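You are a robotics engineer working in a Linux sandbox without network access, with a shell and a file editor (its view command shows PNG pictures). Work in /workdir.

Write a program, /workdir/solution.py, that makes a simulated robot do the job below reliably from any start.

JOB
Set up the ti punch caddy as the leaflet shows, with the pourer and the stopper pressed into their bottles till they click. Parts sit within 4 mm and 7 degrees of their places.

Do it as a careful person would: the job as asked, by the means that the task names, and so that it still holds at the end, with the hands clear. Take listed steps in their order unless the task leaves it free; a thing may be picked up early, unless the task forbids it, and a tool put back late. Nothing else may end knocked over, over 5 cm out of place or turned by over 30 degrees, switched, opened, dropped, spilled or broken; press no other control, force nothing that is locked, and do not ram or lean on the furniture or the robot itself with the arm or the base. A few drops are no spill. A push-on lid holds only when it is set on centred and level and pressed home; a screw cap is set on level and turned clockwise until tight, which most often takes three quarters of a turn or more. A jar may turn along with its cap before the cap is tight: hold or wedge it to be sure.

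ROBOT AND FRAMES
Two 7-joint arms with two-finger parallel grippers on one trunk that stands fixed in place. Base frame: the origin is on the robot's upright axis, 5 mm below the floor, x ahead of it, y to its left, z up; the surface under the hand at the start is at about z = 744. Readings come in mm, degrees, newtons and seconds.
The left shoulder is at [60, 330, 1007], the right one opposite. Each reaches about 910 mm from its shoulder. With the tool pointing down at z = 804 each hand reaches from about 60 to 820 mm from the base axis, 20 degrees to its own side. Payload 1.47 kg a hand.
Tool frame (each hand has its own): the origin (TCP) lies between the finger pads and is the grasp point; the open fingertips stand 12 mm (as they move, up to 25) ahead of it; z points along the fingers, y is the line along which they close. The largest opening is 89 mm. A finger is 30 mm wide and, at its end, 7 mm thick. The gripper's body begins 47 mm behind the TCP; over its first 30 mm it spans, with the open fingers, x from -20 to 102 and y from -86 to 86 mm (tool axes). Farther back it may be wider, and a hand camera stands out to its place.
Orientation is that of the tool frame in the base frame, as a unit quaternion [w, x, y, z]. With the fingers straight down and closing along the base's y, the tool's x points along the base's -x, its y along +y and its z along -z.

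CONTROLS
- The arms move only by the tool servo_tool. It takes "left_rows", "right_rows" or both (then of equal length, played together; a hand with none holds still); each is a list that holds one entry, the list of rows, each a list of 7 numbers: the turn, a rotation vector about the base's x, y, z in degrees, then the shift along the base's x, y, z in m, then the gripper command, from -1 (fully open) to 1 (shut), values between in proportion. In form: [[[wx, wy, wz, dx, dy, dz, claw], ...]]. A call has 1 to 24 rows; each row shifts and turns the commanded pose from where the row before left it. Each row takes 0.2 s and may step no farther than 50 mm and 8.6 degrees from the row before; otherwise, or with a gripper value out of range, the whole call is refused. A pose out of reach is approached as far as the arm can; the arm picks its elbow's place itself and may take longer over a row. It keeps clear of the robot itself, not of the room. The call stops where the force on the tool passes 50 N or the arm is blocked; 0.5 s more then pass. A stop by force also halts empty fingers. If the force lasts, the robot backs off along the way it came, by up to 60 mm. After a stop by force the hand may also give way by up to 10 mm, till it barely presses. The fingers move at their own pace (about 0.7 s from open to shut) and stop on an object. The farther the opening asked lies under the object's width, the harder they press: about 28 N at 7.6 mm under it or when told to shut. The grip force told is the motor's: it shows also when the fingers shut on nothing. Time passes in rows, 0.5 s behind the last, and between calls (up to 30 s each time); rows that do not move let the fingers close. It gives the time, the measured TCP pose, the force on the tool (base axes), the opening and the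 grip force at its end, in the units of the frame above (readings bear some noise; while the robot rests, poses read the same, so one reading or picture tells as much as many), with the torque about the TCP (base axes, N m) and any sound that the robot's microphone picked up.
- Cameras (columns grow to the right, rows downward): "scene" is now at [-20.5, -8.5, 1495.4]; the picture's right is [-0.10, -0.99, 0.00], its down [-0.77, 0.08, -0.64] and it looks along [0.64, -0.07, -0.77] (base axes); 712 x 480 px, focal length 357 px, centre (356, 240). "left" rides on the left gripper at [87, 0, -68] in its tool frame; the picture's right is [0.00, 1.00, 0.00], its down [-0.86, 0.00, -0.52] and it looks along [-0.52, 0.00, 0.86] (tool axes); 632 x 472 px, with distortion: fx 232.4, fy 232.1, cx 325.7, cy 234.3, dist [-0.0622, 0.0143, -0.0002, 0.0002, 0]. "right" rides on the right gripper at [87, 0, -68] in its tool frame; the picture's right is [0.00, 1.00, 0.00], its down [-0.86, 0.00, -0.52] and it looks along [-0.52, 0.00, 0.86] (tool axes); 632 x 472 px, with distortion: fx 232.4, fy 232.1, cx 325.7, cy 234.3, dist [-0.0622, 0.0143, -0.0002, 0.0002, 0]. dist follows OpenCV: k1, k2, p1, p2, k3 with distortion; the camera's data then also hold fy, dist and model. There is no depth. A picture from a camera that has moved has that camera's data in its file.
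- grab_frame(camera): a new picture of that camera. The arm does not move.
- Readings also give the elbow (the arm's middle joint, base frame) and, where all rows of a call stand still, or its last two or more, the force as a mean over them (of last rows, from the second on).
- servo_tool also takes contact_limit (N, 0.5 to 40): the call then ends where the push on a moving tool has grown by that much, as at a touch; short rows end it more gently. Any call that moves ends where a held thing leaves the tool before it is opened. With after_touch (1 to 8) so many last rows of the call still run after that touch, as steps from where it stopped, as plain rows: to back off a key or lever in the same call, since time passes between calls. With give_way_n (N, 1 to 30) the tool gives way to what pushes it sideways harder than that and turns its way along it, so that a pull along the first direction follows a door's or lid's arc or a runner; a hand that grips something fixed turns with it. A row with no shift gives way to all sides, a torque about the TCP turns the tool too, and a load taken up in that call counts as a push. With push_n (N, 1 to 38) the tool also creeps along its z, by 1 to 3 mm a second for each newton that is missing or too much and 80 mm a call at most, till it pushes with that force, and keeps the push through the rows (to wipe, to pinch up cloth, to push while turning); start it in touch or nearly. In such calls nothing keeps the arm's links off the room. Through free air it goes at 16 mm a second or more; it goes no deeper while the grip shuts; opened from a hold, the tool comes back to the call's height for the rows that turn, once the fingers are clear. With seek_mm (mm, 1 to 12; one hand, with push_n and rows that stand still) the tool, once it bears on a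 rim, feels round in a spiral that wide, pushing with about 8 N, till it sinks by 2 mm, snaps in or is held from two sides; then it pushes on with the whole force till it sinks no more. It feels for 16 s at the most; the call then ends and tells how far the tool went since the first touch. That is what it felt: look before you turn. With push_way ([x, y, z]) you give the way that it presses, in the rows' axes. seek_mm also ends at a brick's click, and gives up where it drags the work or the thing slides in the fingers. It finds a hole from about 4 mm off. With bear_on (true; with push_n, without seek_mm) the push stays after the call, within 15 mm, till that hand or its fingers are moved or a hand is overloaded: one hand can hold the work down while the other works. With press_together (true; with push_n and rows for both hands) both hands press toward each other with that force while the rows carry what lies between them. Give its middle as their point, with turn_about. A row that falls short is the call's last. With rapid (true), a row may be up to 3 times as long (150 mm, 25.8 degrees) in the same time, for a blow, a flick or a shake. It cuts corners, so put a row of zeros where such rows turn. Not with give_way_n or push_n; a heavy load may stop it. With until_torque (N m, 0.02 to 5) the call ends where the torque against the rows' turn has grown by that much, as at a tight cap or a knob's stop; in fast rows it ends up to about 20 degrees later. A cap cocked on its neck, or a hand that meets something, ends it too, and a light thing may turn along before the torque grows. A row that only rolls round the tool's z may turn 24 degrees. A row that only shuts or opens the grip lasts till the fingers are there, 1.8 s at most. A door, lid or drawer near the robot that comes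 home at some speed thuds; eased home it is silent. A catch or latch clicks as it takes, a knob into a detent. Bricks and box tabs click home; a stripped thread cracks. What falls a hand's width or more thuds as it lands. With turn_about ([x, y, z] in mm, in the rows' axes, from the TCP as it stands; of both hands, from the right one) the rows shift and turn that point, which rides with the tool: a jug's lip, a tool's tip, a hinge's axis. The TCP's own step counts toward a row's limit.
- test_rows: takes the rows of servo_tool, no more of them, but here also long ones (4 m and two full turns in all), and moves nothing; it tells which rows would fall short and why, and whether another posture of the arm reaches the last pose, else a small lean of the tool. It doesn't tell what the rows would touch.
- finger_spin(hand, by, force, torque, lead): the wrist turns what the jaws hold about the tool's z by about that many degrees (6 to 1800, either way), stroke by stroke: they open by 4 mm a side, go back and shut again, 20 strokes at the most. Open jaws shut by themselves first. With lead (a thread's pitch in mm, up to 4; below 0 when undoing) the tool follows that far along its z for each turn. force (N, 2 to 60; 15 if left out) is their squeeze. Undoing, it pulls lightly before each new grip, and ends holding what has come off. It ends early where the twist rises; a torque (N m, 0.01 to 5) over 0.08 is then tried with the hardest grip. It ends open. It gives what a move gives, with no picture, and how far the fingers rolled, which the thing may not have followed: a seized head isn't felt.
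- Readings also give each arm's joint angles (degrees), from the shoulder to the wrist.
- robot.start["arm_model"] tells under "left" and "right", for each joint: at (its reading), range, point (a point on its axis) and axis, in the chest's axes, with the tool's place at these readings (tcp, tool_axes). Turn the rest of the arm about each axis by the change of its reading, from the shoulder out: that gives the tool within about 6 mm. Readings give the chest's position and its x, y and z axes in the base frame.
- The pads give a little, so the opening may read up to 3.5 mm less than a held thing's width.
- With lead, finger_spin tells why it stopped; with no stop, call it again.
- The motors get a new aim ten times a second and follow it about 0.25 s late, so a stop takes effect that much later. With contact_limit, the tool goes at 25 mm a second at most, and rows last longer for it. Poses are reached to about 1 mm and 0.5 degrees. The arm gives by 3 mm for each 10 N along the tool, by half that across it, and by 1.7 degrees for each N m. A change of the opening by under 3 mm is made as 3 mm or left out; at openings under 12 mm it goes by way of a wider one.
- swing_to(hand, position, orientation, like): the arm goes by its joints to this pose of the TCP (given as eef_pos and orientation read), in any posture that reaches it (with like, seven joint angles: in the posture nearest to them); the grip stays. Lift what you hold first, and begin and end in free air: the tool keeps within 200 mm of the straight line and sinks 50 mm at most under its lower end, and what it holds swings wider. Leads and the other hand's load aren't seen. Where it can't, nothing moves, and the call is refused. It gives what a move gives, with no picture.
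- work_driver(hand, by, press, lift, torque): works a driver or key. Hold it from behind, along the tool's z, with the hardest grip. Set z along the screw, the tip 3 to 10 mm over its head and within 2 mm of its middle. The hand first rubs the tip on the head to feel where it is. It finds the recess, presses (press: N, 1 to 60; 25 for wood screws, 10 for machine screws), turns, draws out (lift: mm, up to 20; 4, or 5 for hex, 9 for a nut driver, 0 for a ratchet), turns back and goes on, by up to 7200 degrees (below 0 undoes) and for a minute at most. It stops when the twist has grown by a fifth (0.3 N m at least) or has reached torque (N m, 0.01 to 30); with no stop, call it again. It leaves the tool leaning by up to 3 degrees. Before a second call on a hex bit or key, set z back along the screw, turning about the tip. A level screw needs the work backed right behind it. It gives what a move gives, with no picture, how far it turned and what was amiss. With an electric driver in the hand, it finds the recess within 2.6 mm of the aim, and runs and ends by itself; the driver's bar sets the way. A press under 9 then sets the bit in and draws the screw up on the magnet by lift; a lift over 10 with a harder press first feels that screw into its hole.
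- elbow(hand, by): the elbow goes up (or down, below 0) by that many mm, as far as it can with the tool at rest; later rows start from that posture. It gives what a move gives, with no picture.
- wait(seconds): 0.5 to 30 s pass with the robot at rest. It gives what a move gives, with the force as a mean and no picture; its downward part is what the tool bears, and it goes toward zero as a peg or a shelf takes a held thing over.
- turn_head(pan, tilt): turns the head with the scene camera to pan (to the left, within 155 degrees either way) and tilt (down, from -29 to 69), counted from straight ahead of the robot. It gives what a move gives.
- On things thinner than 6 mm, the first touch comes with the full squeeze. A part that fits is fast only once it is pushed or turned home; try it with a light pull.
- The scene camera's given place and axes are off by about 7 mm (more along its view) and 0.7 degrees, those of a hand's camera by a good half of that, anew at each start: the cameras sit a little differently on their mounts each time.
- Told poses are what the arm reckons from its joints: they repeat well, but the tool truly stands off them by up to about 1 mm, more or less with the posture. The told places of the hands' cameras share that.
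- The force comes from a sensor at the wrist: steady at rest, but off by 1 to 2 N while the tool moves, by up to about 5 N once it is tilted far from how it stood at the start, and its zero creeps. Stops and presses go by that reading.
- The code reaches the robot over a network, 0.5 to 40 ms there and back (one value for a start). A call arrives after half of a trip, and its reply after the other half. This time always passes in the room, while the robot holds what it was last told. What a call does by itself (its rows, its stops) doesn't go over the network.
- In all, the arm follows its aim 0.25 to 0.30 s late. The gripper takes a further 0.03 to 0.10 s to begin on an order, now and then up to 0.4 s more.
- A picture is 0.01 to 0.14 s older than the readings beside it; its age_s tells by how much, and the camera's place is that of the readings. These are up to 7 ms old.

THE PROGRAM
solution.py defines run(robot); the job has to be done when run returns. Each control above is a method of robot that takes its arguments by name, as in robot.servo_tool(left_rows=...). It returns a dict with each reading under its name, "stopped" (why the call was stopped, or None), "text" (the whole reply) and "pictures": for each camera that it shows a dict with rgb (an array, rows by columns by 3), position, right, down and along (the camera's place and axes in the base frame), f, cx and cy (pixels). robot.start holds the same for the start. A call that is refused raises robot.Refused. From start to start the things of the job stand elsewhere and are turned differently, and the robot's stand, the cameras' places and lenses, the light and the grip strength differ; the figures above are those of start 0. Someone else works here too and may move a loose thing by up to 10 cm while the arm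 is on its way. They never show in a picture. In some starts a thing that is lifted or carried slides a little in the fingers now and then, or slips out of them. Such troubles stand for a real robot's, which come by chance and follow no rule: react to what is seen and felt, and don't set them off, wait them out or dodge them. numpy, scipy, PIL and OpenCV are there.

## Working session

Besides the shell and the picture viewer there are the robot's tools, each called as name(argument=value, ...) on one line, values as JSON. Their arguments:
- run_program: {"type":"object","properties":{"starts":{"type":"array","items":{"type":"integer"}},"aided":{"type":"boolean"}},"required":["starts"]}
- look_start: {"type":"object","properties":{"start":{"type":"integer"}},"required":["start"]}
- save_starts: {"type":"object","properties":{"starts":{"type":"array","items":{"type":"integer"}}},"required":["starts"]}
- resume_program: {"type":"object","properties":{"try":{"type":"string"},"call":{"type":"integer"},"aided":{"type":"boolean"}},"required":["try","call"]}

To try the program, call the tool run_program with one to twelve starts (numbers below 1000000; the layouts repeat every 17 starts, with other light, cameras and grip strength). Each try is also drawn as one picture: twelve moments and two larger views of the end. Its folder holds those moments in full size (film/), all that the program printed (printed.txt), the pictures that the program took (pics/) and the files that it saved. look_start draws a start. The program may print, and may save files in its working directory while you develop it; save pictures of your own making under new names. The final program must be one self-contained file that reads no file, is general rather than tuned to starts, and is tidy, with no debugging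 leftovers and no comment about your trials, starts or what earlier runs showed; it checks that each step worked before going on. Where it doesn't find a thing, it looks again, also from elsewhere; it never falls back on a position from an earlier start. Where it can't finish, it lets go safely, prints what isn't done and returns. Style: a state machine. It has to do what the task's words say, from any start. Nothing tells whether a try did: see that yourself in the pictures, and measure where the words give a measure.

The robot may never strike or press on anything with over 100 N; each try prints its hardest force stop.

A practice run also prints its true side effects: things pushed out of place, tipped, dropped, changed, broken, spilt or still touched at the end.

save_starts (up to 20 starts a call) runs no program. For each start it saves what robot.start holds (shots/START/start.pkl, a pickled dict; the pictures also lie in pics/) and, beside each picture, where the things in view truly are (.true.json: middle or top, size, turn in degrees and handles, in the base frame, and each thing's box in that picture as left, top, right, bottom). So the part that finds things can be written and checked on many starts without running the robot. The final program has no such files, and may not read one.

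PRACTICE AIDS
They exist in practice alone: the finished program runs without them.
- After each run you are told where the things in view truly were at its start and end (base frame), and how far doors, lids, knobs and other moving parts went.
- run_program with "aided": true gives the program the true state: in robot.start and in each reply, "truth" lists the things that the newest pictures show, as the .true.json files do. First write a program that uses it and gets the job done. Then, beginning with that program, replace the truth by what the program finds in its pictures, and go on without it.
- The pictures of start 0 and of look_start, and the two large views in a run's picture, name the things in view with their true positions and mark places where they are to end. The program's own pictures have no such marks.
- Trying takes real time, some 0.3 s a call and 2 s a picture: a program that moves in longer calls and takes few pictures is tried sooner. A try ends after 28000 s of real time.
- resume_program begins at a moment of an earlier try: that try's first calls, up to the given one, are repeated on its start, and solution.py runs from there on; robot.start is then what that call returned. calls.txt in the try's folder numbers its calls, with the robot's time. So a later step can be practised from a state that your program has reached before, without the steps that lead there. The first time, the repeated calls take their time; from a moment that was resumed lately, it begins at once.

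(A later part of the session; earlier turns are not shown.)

```bash
cd /workdir && cat src/60_plan.py
```

```text
# ---------------------------------------------------------------- planning

STANDOFF = 55       # the hand comes and goes this far along its fingers
HOVER = 14          # a carried part starts and ends this far above what it rests in
PLAY = 8           # the least by which the jaws open wider than what they take
LINK_SOLIDS = {2: np.array([cylinder(55, (-200, 0)), box((0, 105), (-80, 80), (-55, 55))]),
               4: np.array([cylinder(48, (-340, -120)), box((-45, 45), (-75, 75), (-120, 45))]),
               5: np.array([box((-116, 44), (-50, 50), (-53, 72))])}
HAND_MARGINS = np.array([1.8] * 4 + [5] * 9)


def clearance(frame, solids, cloud, table):
    """How far each solid, fixed in the frame, stays from the cloud and the table (up to 45 mm)."""
    centre, half, rounding = solids[:, :3], solids[:, 3:6], solids[:, 6]
    local = (cloud - frame[:3, 3]) @ frame[:3, :3]
    near = ((local > (centre - half).min(0) - 45) & (local < (centre + half).max(0) + 45)).all(1)
    up = np.abs(frame[2, :3])
    lowest = apply(frame, centre)[:, 2] - half @ up + rounding * (up[0] + up[1] - np.hypot(*up[:2]))
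    return np.minimum(gap(solids, local[near]).min(0, initial=45), lowest - table)


def backed(T, distance=STANDOFF):
    return T @ shift(z=-distance)


def spun(pose, angle):
    """The pose turned about the upright through its origin."""
    return nudged(pose, np.r_[0, 0, 0, 0, 0, angle])


def twisting(pose, target):
    """Poses that turn an upright part where it stands, till it is turned like the target."""
    angle = wrap(heading(target[:, 0]) - heading(pose[:, 0]))
    return [spun(pose, a) for a in np.linspace(0, angle, 3 + int(abs(angle) / 5))]


@dataclass
class Transfer:
    """One way to take a part and set it down elsewhere."""
    cost: float
    name: str
    arm: "Arm"
    grasp: np.ndarray               # the tool's pose in the part's frame
    width: float
    target: np.ndarray = None
    posture: np.ndarray = None      # from which the hand goes in


class Space:
    """The free room around the things, for one arm."""

    def __init__(self, scene, arm, without=()):
        self.arm, self.kin, self.table = arm, arm.kinematics, scene.table
        clouds = [apply(thing.pose, thing.kind.shape.cloud) for thing in scene.others(*without)]
        self.cloud = np.vstack(clouds + [arm.other.parked_cloud])

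    def hand_room(self, T, width):
        return (clearance(T, gripper(width), self.cloud, self.table) - HAND_MARGINS).min()

    def opening(self, T, width):
        """How wide the jaws may open around a part."""
        return width + next((play for play in (2 * PLAY, 1.5 * PLAY)
                             if self.hand_room(shift(z=2) @ T, width + play) > 0.5), PLAY)

    def arm_room(self, q):
        F = self.kin.frames(q)
        links = [clearance(F[k], solids, self.cloud, self.table).min() for k, solids in LINK_SOLIDS.items()]
        return min(min(links) - 12, F[4, 0, 3] - 150)

    def room(self, q, width, load=None):
        """The room left at a posture; load is the carried shape and its pose in the tool frame."""
        T = self.kin.tool(q)
        rooms = [self.hand_room(T, width), self.arm_room(q)]
        if load:
            rooms.append(clearance(T @ load[1], load[0].solids, self.cloud, self.table).min())
        return min(rooms)

    def posture(self, poses, near=None):
        """A free posture at the first pose from which the tool can go on through the others."""
        Q, awkward = self.kin.postures(poses[min(1, len(poses) - 1)])
        if near is not None:
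            awkward = awkward + np.abs(Q - near).max(1) / 100
        for q in Q[np.argsort(awkward)[:40:8]]:
            chain = [q]
            for T in poses:
                q = self.kin.settle(q, T)
                if q is None or np.abs(q - chain[-1]).max() > 45 or self.arm_room(q) < 0:
                    break
                chain.append(q)
            else:
                return chain[1]
        return None

    def passable(self, a, b, width, load, need, most_lean):
        """Whether a swing by the joints from a to b is short, straight and free enough."""
        if np.abs(b - a).max() > 100:
            return False
        ends = self.kin.tool(np.array([a, b]))[:, :3, 3]
        count = 3 + int(np.linalg.norm(ends[1] - ends[0]) / 15 + np.abs(b - a).max() / 6)
        Q = line(a, b, count)
        T, straight = self.kin.tool(Q), line(*ends, count)
        if np.abs(T[:, :3, 3] - straight).max() > 60 or T[:, 2, 3].min() < ends[:, 2].min() - 25:
            return False
        if load and lean(T @ load[1]).max() > most_lean:
            return False
        return all(self.room(q, width, load) >= need(p) for q, p in zip(Q, T[:, :3, 3]))

    def route(self, start, goal, width, load=None):
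        """Postures to swing through from start to goal, as low as is safe; or None."""
        ends = self.kin.tool(np.array([start, goal]))
        rooms = np.array([self.room(q, width, load) for q in (start, goal)])
        most_lean = lean(ends @ load[1]).max() + 10 if load else 180

        def need(position):
            away = np.linalg.norm(ends[:, :3, 3] - position, axis=1)
            return min(16 if load else 30, (rooms - 3 + 0.15 * np.maximum(away - 40, 0)).min())

        low, high = np.sort(ends[:, 2, 3])
        heights = [low] + [high + rise for rise in (0, 40, 90, 150, 220, 300, 380)]
        for height, pull in itertools.product(heights, (0, 0.6)):
            legs = [self.rise(q, height, pull) for q in (start, goal)]
            middle = None not in legs and self.cross(legs[0][-1], legs[1][-1], load, most_lean < 25)
            if not middle:
                continue
            stops, path = legs[0][1:] + middle + legs[1][-2::-1], [start]
            while stops:
                reach = next((k for k in reversed(range(len(stops)))
                              if self.passable(path[-1], stops[k], width, load, need, most_lean)), None)
                if reach is None:
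                    break
                path, stops = path + [stops[reach]], stops[reach + 1:]
            else:
                return path[1:]
        return None

    def rise(self, q, height, pull):
        """Postures that take the tool up to a height, drawing it toward the shoulder by `pull`."""
        T, chain = self.kin.tool(q), [q]
        way = UP + pull * unit((self.kin.shoulder - T[:3, 3]) * (1, 1, 0))
        climb = max(height - T[2, 3], 0)
        for distance in np.linspace(0, climb, int(climb / 80 + 1.95))[1:]:
            chain.append(self.kin.settle(chain[-1], shift(*way * distance) @ T))
            if chain[-1] is None:
                return None
        return chain

    def cross(self, a, b, load, upright):
        """Postures from a to b that keep the TCP on a straight line, and a load upright if asked."""
        ends, chain = self.kin.tool(np.array([a, b]))[:, :3, 3], []
        count = 3 + int(np.abs(b - a).max() / 30)
        for q, position in list(zip(line(a, b, count), line(*ends, count)))[1:-1]:
            T = self.kin.tool(q)
            axis = (T @ load[1])[:3, 2] if upright else UP
            righting = unit(np.cross(axis, UP)) * np.degrees(np.arccos(np.clip(axis[2], -1, 1)))
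            fixed = self.kin.settle(q, nudged(T, np.r_[position - T[:3, 3], righting]))
            chain.append(q if fixed is None else fixed)
        return chain + [b]


class Planner:
    """Finds the next transfer that brings a part to its seat, or nearer to it."""

    def __init__(self, scene, arms, name, spurned=(), without=()):
        self.scene, self.name, self.part, self.spurned = scene, name, PARTS[name], spurned
        self.pose, self.kind = scene.things[name].pose, KINDS[name]
        self.spaces = {arm: Space(scene, arm, [name, *without]) for arm in arms}
        self.known = {}

    def holds(self, pose):
        """Each way to hold the part as it rests at that pose: cost, grasp and width."""
        local = pose[0, :3] if abs(pose[2, 2]) > 0.8 else -pose[2, :3]
        spins = turn("z", heading(local) + np.arange(0, 360, 15))
        for tilt, height, from_tip, from_side in self.part.holds:
            for side in (1, -1) if tilt else (1,):
                grasps = (spins @ shift(z=height) @ pointing(0, side * tilt)
                          @ shift(side * (15 - from_side), 0, from_tip - fingertip(self.part.width)))
                for grasp, (_, roll, rise) in zip(grasps, (pose @ grasps)[:, 2, :3]):
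                    if rise < 0.1 and abs(roll) < 0.3:
                        yield 1.5 * (1 + rise) + 10 * abs(roll), grasp, self.part.width

    def pinches(self):
        pads = (8, 0), (6, 8), (6, -8), (3.5, 0), (4, 11.5), (4, -11.5)
        for (height, width, skew), flip, tilt, (from_tip, aside) in itertools.product(
                self.part.pinches, (0, 180), range(-30, 61, 15), pads):
            for azimuth in {heading(self.pose[:, 2]) + flip + side * skew for side in (1, -1)}:
                grasp = (inv(self.pose) @ shift(*apply(self.pose, height * UP)) @ pointing(azimuth, tilt)
                         @ shift(aside, 0, from_tip - fingertip(width)))
                if self.fits(grasp, width):
                    yield 3 - from_tip / 4 + abs(aside) / 12 + bool(skew % 90), grasp, width

    def fits(self, grasp, width):
        return (clearance(grasp, gripper(width + PLAY), self.kind.shape.cloud, -FAR) > HAND_MARGINS).all()

    def access(self, arm, T, width):
        """The cost of having that hand at T; infinite where it cannot be."""
        key = arm, width, (T[:3] * (40, 40, 40, 1) + 0.37).astype(int).tobytes()
            space, self.known[key] = self.spaces[arm], np.inf
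            near = np.linalg.norm(backed(T, 247)[:3, 3] - arm.kinematics.shoulder) < 730
            if near and space.hand_room(T, width + PLAY) > 0:
                cramped = max(8 - space.hand_room(shift(z=8) @ T, width + 2 * PLAY), 0) / 4
                self.known[key] = arm.kinematics.postures(T)[1].min(initial=np.inf) + cramped

    def takes(self, pose, grips):
        """The grips that a hand can get on the part at that pose, cheapest first."""
        return cheapest(Transfer(cost + self.access(arm, pose @ grasp, width), self.name, arm, grasp, width)
                        for (cost, grasp, width), arm in itertools.product(grips, self.spaces))

    def first_takes(self, rough):
        takes = self.takes(self.pose, [*self.holds(self.pose),
                                       *(self.pinches() if rough and abs(self.pose[2, 2]) < 0.5 else ())])
        for take, T in itertools.product(takes, self.spurned):
            take.cost += 2 * (np.abs(difference(T, self.pose @ take.grasp)).max() < 12)
        return cheapest(takes)

    def transfers(self, takes, targets):
        """Each take with each target, given with the cost of what is left to do from there."""
        return cheapest(replace(t, target=target, cost=t.cost + rest + self.access(t.arm, target @ t.grasp, t.width))
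                        for t in takes for target, rest in targets)

    def resting_places(self):
        """Poses on bare stretches of the table where the part can wait for another grip."""
        rests = [rest for rest in self.kind.rests if abs(lean(rest) - lean(self.kind.rests[0])) < 9]
        rest = self.kind.resting(max(rests, key=lambda rest: dot(rest[2, :3], self.pose[2, :3])))
        spots = grid(((400, 760), (-400, 400)), 20)
        room = np.minimum(self.scene.room(spots, self.name), self.scene.inset(spots) - 30)
        room -= np.linalg.norm(apply(rest, self.kind.shape.cloud)[:, :2], axis=1).max()
        merit = np.minimum(room, 70) - 0.12 * np.linalg.norm(spots - (520, 0), axis=1)
        places = []
        while len(places) < 5 * 24 and (room > 15).any():
            spot = spots[np.where(room > 15, merit, -np.inf).argmax()]
            room[np.linalg.norm(spots - spot, axis=1) < 130] = 0
            places += list(shift(*spot, self.scene.table) @ turn("z", np.arange(0, 360, 15)) @ rest)
        return places

    def detours(self, takes, stops, goals):
        """Transfers to those of the stops from which a second transfer reaches a goal."""
        seconds = [(self.transfers(self.takes(stop, self.holds(stop))[:60], goals), stop) for stop in stops]
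        found = []
        for second, stop in sorted(((s[0], stop) for s, stop in seconds if s), key=lambda e: e[0].cost):
            if len(found) < 40 or second.cost + takes[0].cost + 3 < found[0].cost:
                found = cheapest(found + self.transfers(takes[:60], [(stop, second.cost + 3)])[:3])
        return found

    def proven(self, transfer):
        """Whether the arm has a way through the whole transfer."""
        space, grasp, width = self.spaces[transfer.arm], transfer.grasp, transfer.width
        take, leave = self.pose @ grasp, transfer.target @ grasp
        if not self.fits(grasp, width) or any(space.hand_room(backed(T, d), width + PLAY) < 0
                                              for T in (take, leave) for d in (18, 36, STANDOFF)):
            return False
        if self.scene.seated(self.name):
            turning = [pose @ grasp for pose in twisting(self.pose, transfer.target)]
            transfer.posture = space.posture([backed(take), *turning, backed(leave)])
            return transfer.posture is not None and all(space.hand_room(T, width) > 0 for T in turning)
        lifted, above = (self.scene.hover(self.name, pose) @ grasp for pose in (self.pose, transfer.target))
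        transfer.posture = space.posture([backed(take), take, lifted])
        start = None if transfer.posture is None else space.kin.settle(transfer.posture, lifted)
        goal, load = space.posture([above, leave, backed(leave)], start), (self.kind.shape, inv(grasp))
        return (all(q is not None and space.room(q, width, load) > 0 for q in (start, goal))
                and space.route(start, goal, width, load) is not None)

    def first_proven(self, ranked):
        return next(filter(self.proven, ranked[:15] + ranked[15::1 + len(ranked) // 25]), None)

    def toward_seat(self):
        seat, period = self.scene.seat(self.name), self.part.period or 15
        seated = self.scene.seated(self.name)
        worst = max(abs(self.scene.misturn(self.name)) - 20, 0) if seated else 180
        offs = {angle: abs(wrap(angle, period)) for angle in range(0, 360, 18 if period % 15 else 15)}
        goals = [(spun(seat, angle), off and 2 + off / 30) for angle, off in offs.items() if off <= worst]
        direct = self.transfers(self.first_takes(rough=False), goals)
        best = self.first_proven([t for t in direct if t.cost < 9 or seated])
        takes = [] if best or seated else self.first_takes(rough=True)
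        if takes:
            best = self.first_proven(cheapest(direct + self.detours(takes, self.resting_places(), goals)))
        return best

    def aside(self):
        """A transfer that takes the part out of another's way."""
        places = [(T, 0) for T in self.resting_places() if np.linalg.norm(T[:2, 3] - self.pose[:2, 3]) > 120]
        return self.first_proven(self.transfers(self.first_takes(rough=True)[:30], places))


def cheapest(transfers):
    return sorted((t for t in transfers if np.isfinite(t.cost)), key=lambda t: t.cost)


def plan(scene, arms, name, spurned):
    """The next transfer for the part; where it is hemmed in, one for the loose part in its way."""
    transfer = Planner(scene, arms, name, spurned).toward_seat()
    for other in PARTS:
        if transfer is None and other != name and not scene.seated(other):
            if Planner(scene, arms, name, without=[other]).toward_seat():
                transfer = Planner(scene, arms, other, spurned).aside()
    return transfer


def viewpoint(scene, arms, busy, name, views):
    """An arm and posture from which a part shows from a new side; or None."""
    thing, options = scene.things[name], []
    cloud = apply(thing.pose, thing.kind.shape.cloud)
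    middle = np.r_[thing.pose[:2, 3], max(cloud[:, 2].max() - 70, cloud[:, 2].mean())]
    for bearing, arm, swerve, tilt in itertools.product(range(0, 360, 30), arms, (-50, 0, 50), (0, 25, 50, 70)):
        eye = middle + apply(turn("z", bearing), (130, 0, 165))
        T = pointing(heading(eye - arm.kinematics.shoulder) + swerve, tilt)
        camera = T @ scene.cameras[arm.hand].mount
        T[:3, 3] = eye - camera[:3, 3]
        x, y, z = (middle - eye) @ camera[:3, :3]
        if abs(x) < 0.8 * z and -0.65 * z < y < -0.05 * z:
            Q, awkward = arm.kinematics.postures(T)
            known = max(dot(unit(eye - middle), unit(view.pose[:3, 3] - middle)) for view in views)
            cost = (awkward + np.abs(Q - arm.joints).max(1) / 60).min(initial=np.inf)
            options.append((cost + 12 * max(known - 0.5, 0) + 2 * (arm is not busy), arm, T, eye))
    for _, arm, T, eye in sorted(options, key=lambda option: option[0])[:40]:
        space = Space(scene, arm)
        sight = cKDTree(Space(scene, arm, [name, PARTS[name].base]).cloud).query(line(middle, eye, 20))[0]
        posture = space.posture([T]) if sight.min() > 22 and space.hand_room(T, OPEN) > 15 else None
        if posture is not None and space.route(arm.joints, posture, arm.width):
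            return arm, posture
    return None


def pressing(scene, arms, name):
    """How to press a plug with the fingertips: arm, posture, the tool's pose at the touch, opening."""
    part, pose, options = PARTS[name], scene.things[name].pose, []
    cloud = KINDS[name].shape.cloud
    spout = apply(pose, cloud[cloud[:, 2] > part.cap + 3])
    opening = 12 if len(spout) else 0
    for arm, azimuth, tilt in itertools.product(arms, range(0, 360, 15), (0, 15, 30, 45, 60, 75)):
        T = (shift(*apply(pose, part.cap * UP)) @ pointing(heading(pose[:, 0]) + azimuth, tilt)
             @ shift(12 * bool(tilt), 0, -fingertip(opening)))
        if all(clearance(backed(T, d), gripper(opening), spout, -FAR).min() > 1.5 for d in (0, 15, 30)):
            options.append((arm.kinematics.postures(T)[1].min(initial=np.inf) + tilt / 15, arm, T))
    for _, arm, T in sorted(options, key=lambda option: option[0]):
        space = Space(scene, arm, [name, part.base])
        if all(space.hand_room(backed(T, d), opening) > 4 for d in (0, 30, 60)):
            posture = space.posture([backed(T, 60), T])
            if posture is not None and Space(scene, arm).route(arm.joints, posture, opening):
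                return arm, posture, T, opening
    raise Trouble(f"no hand can press the {name}")
```

```bash
cd /workdir && cat src/70_arm.py src/80_job.py dev/hook.py dev/data.py dev/p1.py dev/t6.py
```

```text
# -------------------------------------------------------------------- arms

OPEN = 89.0


class Trouble(Exception):
    """A step did not work."""


class Arm:
    """One arm with its hand and camera, and its latest readings."""

    def __init__(self, robot, hand, scene):
        self.robot, self.hand, self.scene = robot, hand, scene
        self.side = 1 if hand == "left" else -1
        self.kinematics = Kinematics(robot.start["arm_model"][hand], robot.start["chest position"])
        self.reply = robot.start
        self.opening = OPEN
        self.other = None

    def reading(self, name):
        return np.array(self.reply[f"{self.hand}_{name}"], float)

    @property
    def pose(self):
        T = shift(*self.reading("eef_pos"))
        T[:3, :3] = Rotation.from_quat(np.roll(self.reading("orientation"), -1)).as_matrix()
        return T

    @property
    def joints(self):
        return self.reading("joint angles")

    @property
    def width(self):
        return float(self.reading("gripper_width"))

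    @cached_property
    def parked_cloud(self):
        """Points that fill the arm and hand while the other one works."""
        F = self.kinematics.frames(self.lookout(*PARK))
        return np.vstack([apply(F[k], grid(zip(s[:3] - s[3:6], s[:3] + s[3:6]), 45))
                          for k, solids in {**LINK_SOLIDS, 7: gripper(OPEN)}.items() for s in solids])

    def look(self):
        picture = self.robot.grab_frame(camera=self.hand)["pictures"][self.hand]
        return View(picture, self.scene.cameras[self.hand], self.reading("eef_pos"), self.width)

    def step(self, steps, **options):
        """Plays steps of shift and turn; false if something stopped them."""
        rows = [[*map(float, s[3:]), *(float(d) / 1000 for d in s[:3]), 1 - 2 * self.opening / OPEN]
                for s in steps]
        for k in range(0, len(rows), 24):
            self.reply = self.robot.servo_tool(**{f"{self.hand}_rows": [rows[k:k + 24]]}, **options)
            if self.reply["stopped"]:
                return False
        return True

    def move(self, *poses, pace=15, **options):
        """Goes straight through the poses, by `pace` mm a row."""
        steps = []
        for a, b in zip((self.pose, *poses), poses):
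            way = difference(a, b)
            count = 1 + int(max(np.linalg.norm(way[:3]) / pace, np.linalg.norm(way[3:]) / 6))
            steps += [way / count] * count
        return self.step(steps, **options)

    def jaws(self, opening):
        opening = float(np.clip(opening, 0, OPEN))
        if opening != self.opening:
            self.opening = opening
            self.step(np.zeros((2, 6)))

    def swing(self, posture, T):
        quaternion = np.roll(Rotation.from_matrix(T[:3, :3]).as_quat(), 1)
        self.reply = self.robot.swing_to(hand=self.hand, position=T[:3, 3].tolist(),
                                         orientation=quaternion.tolist(), like=posture.tolist())
        if self.reply["stopped"]:
            raise Trouble(f"the {self.hand} arm was stopped: {self.reply['stopped']}")

    def travel(self, posture, opening=None, held=None):
        """Swings to a posture by a free route, with that opening or with the named part in the hand."""
        if opening is not None:
            self.jaws(opening)
        space = Space(self.scene, self, [held])
        load = held and (KINDS[held].shape, inv(self.pose) @ self.scene.things[held].pose)
        for _ in range(4):
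            route = space.route(self.joints, posture, self.width, load)
            if route is None:
                break
            for stop in route:
                self.swing(stop, self.kinematics.tool(stop))
                if held:
                    self.scene.things[held].pose = self.pose @ load[1]
                if np.abs(self.joints - stop).max() > 20:
                    break
            else:
                return
        raise Trouble(f"the {self.hand} arm has no free way")

    def lookout(self, x, y, azimuth, tilt):
        """The posture for a pose high over the table; y and azimuth count toward the arm's own side."""
        Q, awkward = self.kinematics.postures(shift(x, self.side * y, HIGH) @ pointing(self.side * azimuth, tilt))
        return Q[awkward.argmin()]

    def park(self):
        posture = self.lookout(*PARK)
        if np.abs(self.joints - posture).max() > 20:
            self.travel(posture)


HIGH = 1110
PARK = (420, 380, 0, 35)


# --------------------------------------------------------------- the job

LOOKOUTS = ([(660, 430, 10, 40), (730, 130, -17, 45), (470, 120, -28, 35)],
            [(560, 520, 20, 30), (760, 280, 0, 50), (620, 40, -25, 35), (380, 200, -15, 15)])
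IN_SEAT = (2, 2, 1.5, 1, 1, 0)
IN_HAND = (2.5, 0.4, 2.5, 0.7, 3, 0.7)
MOST_TRIES = 9      # transfers for one part
MOST_TROUBLES = 14
MOST_PUSH = 42      # N
GOOD_TURN = 3.5


class State(Enum):
    RISE = auto()
    SURVEY = auto()
    CHOOSE = auto()
    PLAN = auto()
    REACH = auto()
    GRASP = auto()
    TWIST = auto()
    CARRY = auto()
    LOWER = auto()
    RELEASE = auto()
    INSPECT = auto()
    PRESS = auto()
    RECOVER = auto()
    FINISH = auto()
    DONE = auto()


class Job:
    """The state machine. Each state is the method of its name, and returns the next state."""

    def __init__(self, robot):
        self.robot, self.scene = robot, Scene()
        self.arms = [Arm(robot, hand, self.scene) for hand in HANDS]
        self.arms[0].other, self.arms[1].other = self.arms[::-1]
        self.arm, self.name, self.transfer = self.arms[0], None, None
        self.holding = self.calibrated = False
        self.done, self.spurned = [], []
        self.tries = self.troubles = 0

    def run(self):
        state = State.RISE
        while state is not State.DONE:
            try:
                state = getattr(self, state.name.lower())()
            except (Trouble, self.robot.Refused) as trouble:
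                print(f"{state.name.lower()}: {trouble}")
                self.troubles += 1
                state = (State.DONE if state is State.FINISH else
                         State.FINISH if self.troubles > MOST_TROUBLES else State.RECOVER)
        undone = [name for name in PARTS if name not in self.done]
        print(f"Not done: {', '.join(undone)}." if undone else "The caddy is set up.")

    @property
    def thing(self):
        return self.scene.things[self.transfer.name]

    def use(self, arm):
        arm.other.park()
        self.arm = arm

    def rise(self):
        """Takes both hands up and out to the sides, the outer one first."""
        for arm in sorted(self.arms, key=lambda arm: -arm.side * arm.pose[1, 3]):
            high = shift(z=HIGH - arm.pose[2, 3]) @ arm.pose
            arm.move(high, shift(y=arm.side * PARK[1] - high[1, 3]) @ high, pace=35)
        for arm in self.arms:
            posture = arm.lookout(*PARK)
            arm.swing(posture, arm.kinematics.tool(posture))
        return State.SURVEY

    def survey(self):
        """Looks over the table till everything that is not yet in its seat is found."""
        views = []
        for lookouts in LOOKOUTS:
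            for arm in self.arms:
                self.use(arm)
                for lookout in (*lookouts, PARK):
                    arm.travel(arm.lookout(*lookout))
                    arm.jaws(OPEN)
                    views.append(arm.look())
            self.calibrated = self.calibrated or self.scene.orient(views)
            missing = [name for name in KINDS if name not in self.done
                       and not (self.calibrated and self.scene.find(name, views))]
            if not missing:
                return State.CHOOSE
        print(f"Not found: {', '.join(missing)}.")
        return State.FINISH

    def choose(self):
        name = next((name for name in PARTS if name not in self.done), None)
        if name != self.name:
            self.name, self.tries, self.spurned = name, 0, []
        return State.PLAN if name else State.FINISH

    def plan(self):
        self.tries += 1
        self.transfer = plan(self.scene, self.arms, self.name, self.spurned)
        if self.transfer is None or self.tries > MOST_TRIES:
            print(f"No way found to set the {self.name}.")
            return State.FINISH
        return State.REACH

    def reach(self):
        """Brings the hand before the part and sees whether that is still as planned."""
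        transfer, planned = self.transfer, self.thing.pose
        self.use(transfer.arm)
        self.arm.travel(transfer.posture, transfer.width + 2 * PLAY)
        view = self.arm.look()
        self.scene.watch(view)
        if not (self.scene.locate(transfer.name, [view])):
            raise Trouble(f"the {transfer.name} is no longer there")
        change = difference(planned @ transfer.grasp, self.thing.pose @ transfer.grasp)
        return State.GRASP if np.abs(change).max() < 8 else State.PLAN

    def grasp(self):
        arm, transfer = self.arm, self.transfer
        take, space = self.thing.pose @ transfer.grasp, Space(self.scene, arm, [transfer.name])
        arm.jaws(space.opening(take, transfer.width))
        self.spurned.append(take)
        if not (arm.move(backed(take, 35)) and arm.move(take, pace=4, contact_limit=4)):
            raise Trouble(f"the fingers met something on the way to the {transfer.name}")
        self.holding = True
        arm.jaws(transfer.width - 10)
        self.check_grip()
        self.spurned.pop()
        return State.TWIST if self.scene.seated(transfer.name) else State.CARRY

    def check_grip(self):
        if abs(self.arm.width - self.transfer.width) > min(3 + self.transfer.width / 6, 8):
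            raise Trouble(f"the {self.transfer.name} is not in the grip")

    def bring(self, *poses, **options):
        """Moves the held part straight through the poses."""
        grasp = inv(self.thing.pose) @ self.arm.pose
        arrived = self.arm.move(*(pose @ grasp for pose in poses), **options)
        self.thing.pose = self.arm.pose @ inv(grasp)
        self.check_grip()
        return arrived

    def look_in_hand(self):
        """Measures how the part lies in the fingers."""
        view = self.arm.look()
        if not self.scene.track(self.transfer.name, [view], IN_HAND, view.tool @ shift(z=15)):
            raise Trouble(f"the {self.transfer.name} has shifted in the grip")
        return view

    def twist(self):
        """Turns a seated part where it stands."""
        poses = twisting(self.thing.pose, self.transfer.target)
        self.bring(*(shift(z=1.5) @ pose for pose in poses), poses[-1])
        return State.RELEASE

    def carry(self):
        arm, name, target = self.arm, self.transfer.name, self.transfer.target
        if not self.bring(self.scene.hover(name, self.thing.pose), pace=8):
            raise Trouble(f"the {name} does not come free")
        self.scene.watch(self.look_in_hand(), name)
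        grasp = inv(self.thing.pose) @ arm.pose
        way = [self.scene.hover(name, target) @ grasp, target @ grasp, backed(target @ grasp)]
        posture = Space(self.scene, arm, [name]).posture(way, arm.joints)
        if posture is None:
            raise Trouble(f"the {name} cannot be set down with this grip")
        arm.travel(posture, held=name)
        self.check_grip()
        return State.LOWER

    def lower(self):
        """Lines the part up over its place and lowers it."""
        arm, name, target = self.arm, self.transfer.name, self.transfer.target
        part, view = PARTS[name], self.look_in_hand()
        seating = self.scene.seated(name, target)
        if seating:
            self.scene.track(part.base, [view], (1.2, 1.2, 0.5, 0, 0, 0.2))
            target = shift(*self.scene.seat(name)[:3, 3] - target[:3, 3] + 3 * bool(part.cap) * UP) @ target
        self.bring(shift(z=6 + part.depth * seating) @ target, pace=6)
        self.bring(shift(z=4 + part.depth * seating) @ target)
        weight = arm.reading("ft_force")[2]
        self.bring(shift(z=-0.5) @ target, pace=2.5, contact_limit=3)
        if seating and self.thing.pose[2, 3] - target[2, 3] > max(part.depth - 10, 3):
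            grasp = inv(self.thing.pose) @ arm.pose
            arm.step(np.zeros((2, 6)), push_n=4, seek_mm=4, push_way=[0, 0, -1])
            self.thing.pose = arm.pose @ inv(grasp)
            if self.thing.pose[2, 3] - target[2, 3] > max(part.depth - 10, 3):
                raise Trouble(f"the {name} does not go in")
        for _ in range(3):
            push = arm.reading("ft_force")[2] - weight
            if push > 5:
                arm.step([np.r_[UP * push / 4, 0, 0, 0]])
        return State.RELEASE

    def let_go(self):
        arm = self.arm
        arm.jaws(Space(self.scene, arm, [self.transfer.name]).opening(arm.pose, self.transfer.width))
        self.holding = False
        arm.move(backed(arm.pose, 15), pace=8)
        arm.move(backed(arm.pose, STANDOFF - 15))

    def release(self):
        name = self.transfer.name
        self.let_go()
        self.scene.settle(name)
        if self.scene.seated(name):
            return State.INSPECT
        if not self.scene.locate(name, [self.arm.look()]):
            raise Trouble(f"the {name} did not stay where it was laid")
        return State.PLAN

    def inspect(self):
        """Measures a seated part from several sides."""
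        name, scene = self.name, self.scene
        views = [self.arm.look()]
        for _ in range(4):
            found = viewpoint(scene, self.arms, self.arm, name, views)
            if found:
                self.use(found[0])
                self.arm.travel(found[1])
                views.append(self.arm.look())
            scene.track("caddy", views)
            if scene.locate(name, views) and scene.read_label(name, views):
                break
        else:
            raise Trouble(f"the {name} does not show in its seat")
        if not scene.seated(name) or abs(scene.misturn(name)) > GOOD_TURN:
            return State.PLAN
        if PARTS[name].cap:
            return State.PRESS
        self.done.append(name)
        return State.CHOOSE

    def press(self):
        """Presses a plug down with the fingertips till it clicks."""
        name, part = self.name, PARTS[self.name]
        arm, posture, touch, opening = pressing(self.scene, self.arms, name)
        self.use(arm)
        arm.travel(posture, opening)
        before = self.scene.things[name].pose
        self.scene.track(name, [arm.look()], (1.5, 1.5, 0.5, 0, 0, 3))
        touch = shift(*(self.scene.things[name].pose - before)[:3, 3]) @ touch
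        arm.move(backed(touch, 50), shift(z=2) @ touch, pace=5, contact_limit=6)
        rest, push, clicked = arm.reading("ft_force")[2], 0.0, False
        while not clicked and push < MOST_PUSH - 1 and arm.pose[2, 3] > touch[2, 3] - 15:
            free = arm.step([np.r_[-UP * np.clip((MOST_PUSH - push) / 4, 0.5, 2.5), 0, 0, 0]])
            push = arm.reading("ft_force")[2] - rest if free else MOST_PUSH
            clicked = "snap" in str(arm.reply.get("heard"))
        arm.move(shift(z=3 + push / 3) @ arm.pose, pace=5)
        arm.move(shift(z=3) @ touch)
        arm.move(backed(touch, 60))
        if not clicked:
            raise Trouble(f"the {name} did not click")
        self.done.append(name)
        return State.CHOOSE

    def recover(self):
        return State.DONE

    def finish(self):
        self.arm.park()
        return State.DONE


def run(robot):
    Job(robot).run()
# ---- dev hooks
import pickle as _pk, time as _tm, traceback as _tb
np.set_printoptions(precision=1,suppress=True,linewidth=200)
_NAMES={'rum':'small rum bottle','syrup':'small syrup bottle','pourer':'rum pourer','stopper':'syrup stopper','lime':'serving lime','glass':'small punch glass','stick':'forked swizzle stick','caddy':'punch caddy','block':'drying block','leaflet':'leaflet'}
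_CEN={'caddy':19,'block':15,'leaflet':132,'rum':85,'syrup':62.5,'lime':12,'glass':35,'stick':97,'stopper':-.5,'pourer':(-1.1,0,21.7)}
_LOG=[];_VIEWS=[];_FITS=[];_ST={'n':0,'t':0,'truth':{}}
_print=print
def _log(*a): _LOG.append(f"[{_ST['n']} {_ST['t']:.0f}s] "+' '.join(str(x) for x in a))
def print(*a): _log('PRINT',*a); _print(*a)
class _R:
    def __init__(s,r): s.r=r; s.start=r.start; s.Refused=r.Refused
    def __getattr__(s,k):
        def f(**a):
            _ST['n']+=1
            o=getattr(s.r,k)(**a); _ST['t']=o.get('time',_ST['t'])
            if k=='grab_frame':
                _ST['truth']={t['name']:t for t in o.get('truth') or []}; _ST['pic']=o['pictures'][a['camera']]; return o
            h=a.get('hand') or ('left' if 'left_rows' in a else 'right')
            d=np.sum(a[h+'_rows'][0],0)[3:6]*1000 if k=='servo_tool' else np.abs(np.subtract(a['like'],o[h+'_joint angles'])).max().round() if k=='swing_to' else ''
            _log('   ',k[:5],h[0],d,{x:y for x,y in a.items() if x in('contact_limit','seek_mm')} or '','p',o[h+'_eef_pos'],'f',o[h+'_ft_force'],'w',o[h+'_gripper_width'],o['stopped'] or '',*(f'{x}={o[x]}' for x in o if x=='heard' or 'went' in x))
            return o
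        return f
def _wrap(c,n,post=None,pre=None):
    g=getattr(c,n)
    def f(s,*a,**k):
        if pre: pre(s,*a,**k)
        o=g(s,*a,**k)
        if post: post(s,o,*a,**k)
        return o
    setattr(c,n,f)
def _look(s,v):
    v.index=len(_VIEWS); v.truth=_ST['truth']; p=dict(_ST['pic']); p['rgb']=None
    _VIEWS.append((s.hand,p,s.reading('eef_pos'),s.width,v.truth,_ST['n']))
_wrap(Arm,'look',_look)
def _err(n,P,T):
    t=T.get(_NAMES[n]); c=_CEN[n]
    if not t: return ''
    return f"TRUE-err {apply(P,np.array(c) if np.ndim(c) else c*UP)-t['centre']} yaw {wrap(heading(P[:,0])-t['yaw']):.0f} tilt {lean(P):.0f}/{t['tilt']}"
def _ref(s,o,name,pose,views,*a,**k):
    _log('  fit',len(_FITS),name,[v.index for v in views][-3:],'d',difference(pose,o[0]),f'met {o[1]:.2f} ev {s.evidence(name,o[0],views):.2f}',_err(name,o[0],views[-1].truth))
    _FITS.append((name,pose,[v.index for v in views],a,k,o,{n:t.pose for n,t in s.things.items()}))
_wrap(Scene,'refine',_ref)
_wrap(Scene,'search',lambda s,o,n,*a,**k:_log('  search',n,None if o[0] is None else o[0][:3,3],round(o[1],2)))
_wrap(Scene,'read_label',lambda s,o,n,v:KINDS[n].label and _log('  label',n,o,f'misturn {s.misturn(n):.1f}',_err(n,s.things[n].pose,v[-1].truth)))
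def _desc(T): return f'{heading(T[:3,2]+1e-3*T[:3,0]):.0f}/{(180-lean(T))*np.sign(T[2,0]+1e-3):.0f}'
for _s in State:
    if _s is not State.DONE: _wrap(Job,_s.name.lower(),pre=lambda s,_s=_s:_log(_s.name,s.name))
_wrap(Job,'plan',lambda s,o:s.transfer and _log('  plan',s.transfer.name,s.transfer.arm.hand,f'cost {s.transfer.cost:.1f} w {s.transfer.width}',_desc(s.thing.pose@s.transfer.grasp),'>',_desc(s.transfer.target@s.transfer.grasp),s.thing.pose[:3,3],s.transfer.target[:3,3]))
def run(robot):
    job=Job(_R(robot)); t0=_tm.process_time()
    try: job.run()
    except Exception: print(_tb.format_exc())
    print(f"time {_ST['t']:.0f} calls {_ST['n']} pics {len(_VIEWS)} cpu {_tm.process_time()-t0:.0f}")
    open('log.txt','w').write('\n'.join(_LOG)+'\n')
    _pk.dump((_VIEWS,_FITS,{h:c.mount for h,c in job.scene.cameras.items()},job.scene.table,job.scene.outline,{n:t.pose for n,t in job.scene.things.items()},[a.reply for a in job.arms]),open('log.pkl','wb'))
from lib import *
import pickle,glob,time,sys
np.set_printoptions(precision=2,suppress=True,linewidth=190)
NAMES={'rum':'small rum bottle','syrup':'small syrup bottle','pourer':'rum pourer','stopper':'syrup stopper','lime':'serving lime','glass':'small punch glass','stick':'forked swizzle stick','caddy':'punch caddy','block':'drying block','leaflet':'leaflet'}
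STARTS=list(range(17))+[33]
def load(s):
    L,T=pickle.load(open(glob.glob(f'/workdir/runs/01[12]_start{s}/log.pkl')[0],'rb'))
    C={h:Camera() for h in HANDS}
    return C,[View(p,C[h],r[h+'_eef_pos'],r[h+'_gripper_width']) for h,r,p in L],{k:T[n] for k,n in NAMES.items() if n in T}
def sheet(ims,cols,fn='/tmp/a.png'):
    ims=list(ims)
    while len(ims)%cols: ims.append(0*ims[0])
    cv2.imwrite(fn,np.clip(np.vstack([np.hstack(ims[i:i+cols]) for i in range(0,len(ims),cols)]),0,255).astype(np.uint8)[...,::-1])
def crop(v,uv,size=200,sc=None,dots=True):
    c=(uv.min(0)+uv.max(0))/2; sc=sc or min(5,size/(np.ptp(uv,axis=0).max()+16))
    im=cv2.warpAffine(v.image,np.array([[sc,0,size/2-c[0]*sc],[0,sc,size/2-c[1]*sc]]),(size,size),flags=cv2.INTER_CUBIC)
    if dots:
        for u in np.clip((uv-c)*sc+size/2,0,size-1).round().astype(int): im[u[1],u[0]]=(0,255,255)
    return im
from t6 import *
D=pickle.load(open('../shots/0/start.pkl','rb'))
class A:
    def __init__(s,h):
        s.hand=h; s.kinematics=Kinematics(D['arm_model'][h],D['chest position']); Q,c=s.kinematics.postures(shift(420,380 if h=='left' else -380,1110)@pointing(0,35)); s.joints=Q[c.argmin()]
    def cloud(s):
        F=s.kinematics.frames(s.joints)
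        return np.vstack([apply(F[k],grid(zip(x[:3]-x[3:6],x[:3]+x[3:6]),45)) for k,X in {**LINK_SOLIDS,7:gripper(89)}.items() for x in X])
def desc(T): return f'{heading(T[:3,2]+1e-3*T[:3,0]):.0f}/{(180-lean(T))*np.sign(T[2,0]+1e-3):.0f}'
def f(s):
    S,V,T=restore(s); arms=[A(h) for h in HANDS]; arms[0].other,arms[1].other=arms[::-1]; out=[]
    for n in('rum','syrup'):
        if n in T: S.things[n].pose=shift(*S.things[n].pose[:3,3])@turn('z',T[n]['yaw'])
    for n in PARTS:
        o=n[:4]+':'
        for k in range(4):
            t0=time.time(); t=plan(S,arms,n,())
            if t is None: o+=' NONE'; S.things[n].pose=S.seat(n); break
            if t.name!=n: o+=' MOVE '+t.name; S.things[t.name].pose=t.target; continue
            r=Space(S,t.arm).route(t.arm.joints,t.posture,40)
            o+=f' {t.arm.hand[0].upper()}{t.cost:.0f}{"" if t.width==PARTS[n].width else "w"+str(t.width)} {desc(S.things[n].pose@t.grasp)}>{desc(t.target@t.grasp)}'+(' NOROUTE' if r is None else '')+(f' {time.time()-t0:.0f}s' if time.time()-t0>5 else '')
            S.things[n].pose=t.target
            if S.seated(n) and abs(wrap(heading(t.target[:,0])-heading(S.seat(n)[:,0]),PARTS[n].period or 1))<2: break
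            o+='(seat)' if S.seated(n) else '(table)'
        out.append(o)
    print(s,' | '.join(out),flush=True)
if __name__=='__main__':
    from multiprocessing import Pool
    Pool(2).map(f,[int(a) for a in sys.argv[1:]] or range(17),1)
from data import *
def restore(s):
    C,V,T=load(s); S=Scene(); S.cameras=C
    P,S.table,S.outline,M=pickle.load(open(f'/tmp/S{s}.pkl','rb'))
    S.things={n:Thing(KINDS[n],p) for n,p in P.items()}
    for h in HANDS: C[h].mount=M[h]
    return S,V,T
def overlay(S,v):
    im=v.image.copy()
    for n,t in S.things.items():
        e=(t.kind.look or t.kind.shape).edges(apply(inv(t.pose),v.pose[:3,3])); W=apply(t.pose,e[:,:3])
        for u in v.project(W[v.sees(W,v.cover(S.others(n)))]).round().astype(int): im[u[1],u[0]]=(0,255,255)
    return im
if __name__=='__main__':
    S,V,T=restore(int(sys.argv[1])); sheet([overlay(S,v) for v in V],3)
```

```bash
cd /workdir; cat runs/013_start6/log.txt; ls runs/013_start6 runs/013_start6/pics
```

```text
[0 0s] RISE None
[1 3s]     servo r [   0.  -176.   109.2]  p [462.6, -379.8, 1110.5] f [-0.3, 0.8, 0.2] w 88.8 
[2 5s]     servo l [  0.  233.6  48.5]  p [438.2, 380.4, 1109.9] f [0.1, -0.4, 0.1] w 88.8 
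[3 9s]     swing l 1.0  p [419.6, 380.5, 1109.9] f [-0.1, 0.0, 0.4] w 88.8 
[4 12s]     swing r 0.0  p [420.2, -380.3, 1110.7] f [-1.2, 0.9, -0.4] w 88.8 
[4 12s] SURVEY None
[5 15s]     swing l 2.0  p [659.3, 430.7, 1110.4] f [0.0, 0.2, 0.9] w 88.8 
[7 16s]     swing l 3.0  p [728.9, 130.0, 1110.4] f [0.5, 0.4, 0.8] w 88.8 
[9 18s]     swing l 0.0  p [470.9, 120.2, 1110.6] f [0.1, 0.0, 0.8] w 88.8 
[11 20s]     swing l 1.0  p [420.4, 380.1, 1110.2] f [-0.2, -0.1, 0.5] w 88.8 
[13 22s]     swing r 2.0  p [660.0, -430.0, 1110.0] f [-1.2, 1.1, -0.3] w 88.8 
[15 23s]     swing r 4.0  p [730.8, -130.4, 1109.9] f [-0.9, 1.1, -0.1] w 88.8 
[17 25s]     swing r 0.0  p [469.4, -119.6, 1109.9] f [-0.2, 0.9, -0.7] w 88.8 
[19 27s]     swing r 1.0  p [420.8, -379.3, 1110.3] f [-1.3, 1.2, -0.1] w 88.8 
[20 27s]   search caddy [642.   14.4 728. ] 0.63
[20 27s]   search caddy [643.4  15.8 729.7] 0.66
[20 27s]   fit 0 caddy [5, 6, 7] d [-4.5 -1.   0.   0.  -0.   0.1] met 0.54 ev 0.64 TRUE-err [  1.9   6.8 -13.3] yaw 0 tilt 0/0
[20 27s]   search leaflet [967.5 -17.5 740.7] 0.97
[20 27s]   fit 1 leaflet [5, 6, 7] d [ 2.7 -1.1  0.  -0.   0.  -0.9] met 0.93 ev 0.96 
[20 27s]   search block [540.4   1.2 736.7] 0.96
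[20 27s]   fit 2 block [5, 6, 7] d [ 3.4 -0.8  0.   0.  -0.  -0.2] met 0.91 ev 0.96 
[20 27s]   search rum [770.8  55.6 741.7] 0.73
[20 27s]   fit 3 rum [5, 6, 7] d [-0.2  1.5  0.  -0.  -0.  -0. ] met 0.80 ev 0.73 TRUE-err [ 0.6  1.1 -1.3] yaw -164 tilt 0/0
[20 27s]   label rum True misturn 35.4 TRUE-err [ 0.6  1.1 -1.3] yaw 2 tilt 0/0
[20 27s]   search syrup [ 641.2 -299.6  741.7] 0.58
[20 27s]   fit 4 syrup [5, 6, 7] d [ 1.  -1.1 -0.   0.  -0.   0. ] met 0.75 ev 0.56 TRUE-err [ 1.2  0.3 -0.8] yaw 176 tilt 0/0
[20 27s]   label syrup True misturn -36.6 TRUE-err [ 1.2  0.3 -0.8] yaw 3 tilt 0/0
[20 27s]   search lime [ 719.6 -317.2  741.7] 0.99
[20 27s]   fit 5 lime [5, 6, 7] d [-0.3  0.4 -0.   0.   0.   0. ] met 0.93 ev 0.99 TRUE-err [ 0.3  1.2 -1.3] yaw -160 tilt 0/0
[20 27s]   search stopper [ 472.4 -179.5  753.4] 0.93
[20 27s]   fit 6 stopper [5, 6, 7] d [-0.5  1.9 -0.   0.   0.  -6.4] met 0.84 ev 0.91 TRUE-err [ 0.5  0.7 -1.6] yaw 1 tilt 90/90
[20 27s]   search pourer [474.7 -86.7 754.4] 0.85
[20 27s]   fit 7 pourer [5, 6, 7] d [-2.4  1.6 -0.   0.   0.  -0.7] met 0.83 ev 0.84 TRUE-err [ 0.5  1.4 -1.5] yaw -1 tilt 90/90
[20 27s]   search stick [723.6 -78.2 746.1] 0.94
[20 27s]   fit 8 stick [5, 6, 7] d [ 1.2 -0.8 -0.   0.   0.  -0. ] met 0.92 ev 0.93 TRUE-err [ 1.8 -0.   0.8] yaw -0 tilt 87/87
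[20 27s]   search glass [755.6 297.2 741.7] 0.81
[20 27s]   fit 9 glass [5, 6, 7] d [ 0.8 -0.4 -0.   0.   0.  -0. ] met 0.64 ev 0.80 TRUE-err [ 0.4 -0.2 -1.3] yaw 38 tilt 0/0
[20 27s] CHOOSE None
[20 27s] PLAN rum
[20 27s]   plan rum left cost 0.2 w 24.8 -15/15 > -50/15 [770.6  57.1 741.7] [638.7 136.  743.7]
[20 27s] REACH rum
[21 38s]     servo l [0. 0. 0.]  p [420.5, 379.7, 1110.1] f [0.0, -0.1, 0.5] w 40.4 
[22 40s]     swing l 1.0  p [686.9, 126.1, 994.2] f [-0.2, -0.4, 0.6] w 40.4 
[23 42s]     swing l 1.0  p [753.2, 62.3, 964.5] f [0.0, -0.4, 0.4] w 40.4 
[24 42s]   search rum [768.7 206.3 767.6] 0.45
[24 42s]   fit 10 rum [8] d [-0.5 -1.7  0.3  0.  -0.  -0. ] met 0.93 ev 0.13 TRUE-err [ 0.  -0.6 -1. ] yaw 2 tilt 0/0
[24 42s]   search rum [768.7 206.3 767.6] 0.45
[24 42s] PRINT reach: the rum is no longer there
[24 42s] RECOVER rum
[24 42s] PRINT Not done: rum, pourer, syrup, stopper, lime, glass, stick.
[24 42s] PRINT time 42 calls 24 pics 9 cpu 9
runs/013_start6:
calls.txt
film
film.png
log.pkl
log.txt
pics
printed.txt
solution.py

runs/013_start6/pics:
000_left.json
000_left.png
000_right.json
000_right.png
000_scene.json
000_scene.png
008_left.json
008_left.png
010_left.json
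010_left.png
012_left.json
012_left.png
015_left.json
015_left.png
017_right.json
017_right.png
019_right.json
019_right.png
021_right.json
021_right.png
024_right.json
024_right.png
029_left.json
029_left.png
```

View /workdir/runs/013_start6/pics/029_left.png

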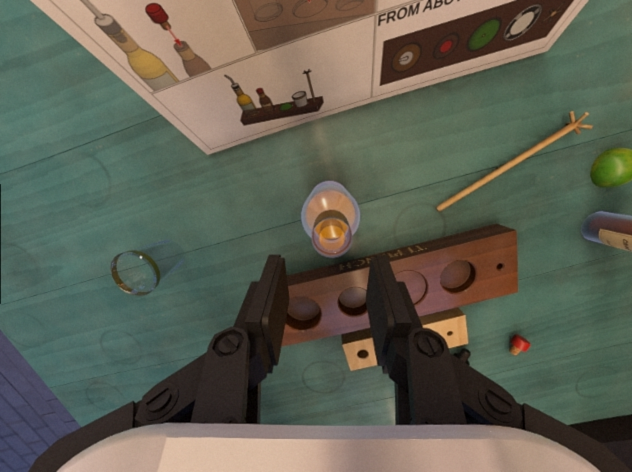

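```bash
cd /workdir && cat runs/013_start6/calls.txt | cut -c1-150 | tail -12; tail -12 runs/013_start9/log.txt; cat dev/t5.py
```

```text
13 21.8 s swing_to
14 21.8 s grab_frame
15 22.9 s swing_to
16 23.0 s grab_frame
17 24.7 s swing_to
18 24.8 s grab_frame
19 27.0 s swing_to
20 27.1 s grab_frame
21 37.5 s servo_tool
22 40.5 s swing_to
23 42.1 s swing_to
24 42.1 s grab_frame
[20 26s] PLAN rum
[20 26s]   plan rum left cost 0.5 w 24.8 -30/30 > 26/30 [533.7 249.7 743.8] [778.5  44.4 745.8]
[20 26s] REACH rum
[21 37s]     servo l [0. 0. 0.]  p [420.8, 379.7, 1110.0] f [0.3, -0.4, 0.9] w 40.4 
[22 39s]     swing l 2.0  p [505.7, 266.5, 959.6] f [0.1, -0.1, 0.4] w 40.4 
[23 39s]   search rum [339.4 206.4 769.6] 0.42
[23 39s]   fit 10 rum [8] d [-0.3 -1.6 -0.1  0.  -0.   0. ] met 0.93 ev 0.05 TRUE-err [ 0.3 -0.9  0.7] yaw 2 tilt 0/0
[23 39s]   search rum [339.4 206.4 769.6] 0.42
[23 39s] PRINT reach: the rum is no longer there
[23 39s] RECOVER rum
[23 39s] PRINT Not done: rum, pourer, syrup, stopper, lime, glass, stick.
[23 39s] PRINT time 39 calls 23 pics 9 cpu 10
from data import *
CEN={'caddy':19,'block':15,'leaflet':0,'rum':85,'syrup':62,'lime':12,'glass':35,'stick':97,'stopper':-.5,'pourer':(-1.1,0,21.7)}
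def centre(n,P): c=CEN[n]; return apply(P,np.array(c) if np.ndim(c) else c*UP)
def survey(s,log=True):
    C,V,T=load(s); S=Scene(); S.cameras=C; t0=time.time()
    S.find_mounts(V); S.find_table(V); out=[]
    for n in KINDS:
        P,sc=S.search(n,V); S.things[n]=Thing(KINDS[n],P)
        if n=='caddy': met=S.calibrate(V)
        else: S.things[n].pose,d,met=S.refine(n,V)
        P=S.things[n].pose
        e=(centre(n,P)-T[n]['centre'])[:2]-1 if n in T else [np.nan]*2
        out.append(f'{n[:4]} {100*sc:.0f}/{100*met:.0f} {np.hypot(*e):.1f}'+(f" y{wrap(heading(P[:,0])-T[n]['yaw']):.0f}" if n in T and n in('caddy','block','leaflet') else ''))
    if log: print(s,f'{time.time()-t0:.0f}s',' | '.join(out),flush=True)
    return S,V,T
if __name__=='__main__':
    from multiprocessing import Pool
    def f(s):
        S,V,T=survey(s); pickle.dump(({n:t.pose for n,t in S.things.items()},S.table,S.outline,{h:c.mount for h,c in S.cameras.items()}),open(f'/tmp/S{s}.pkl','wb'))
    cv2.setNumThreads(1)
    Pool(2).map(f,[int(a) for a in sys.argv[1:]] or STARTS,1)
```

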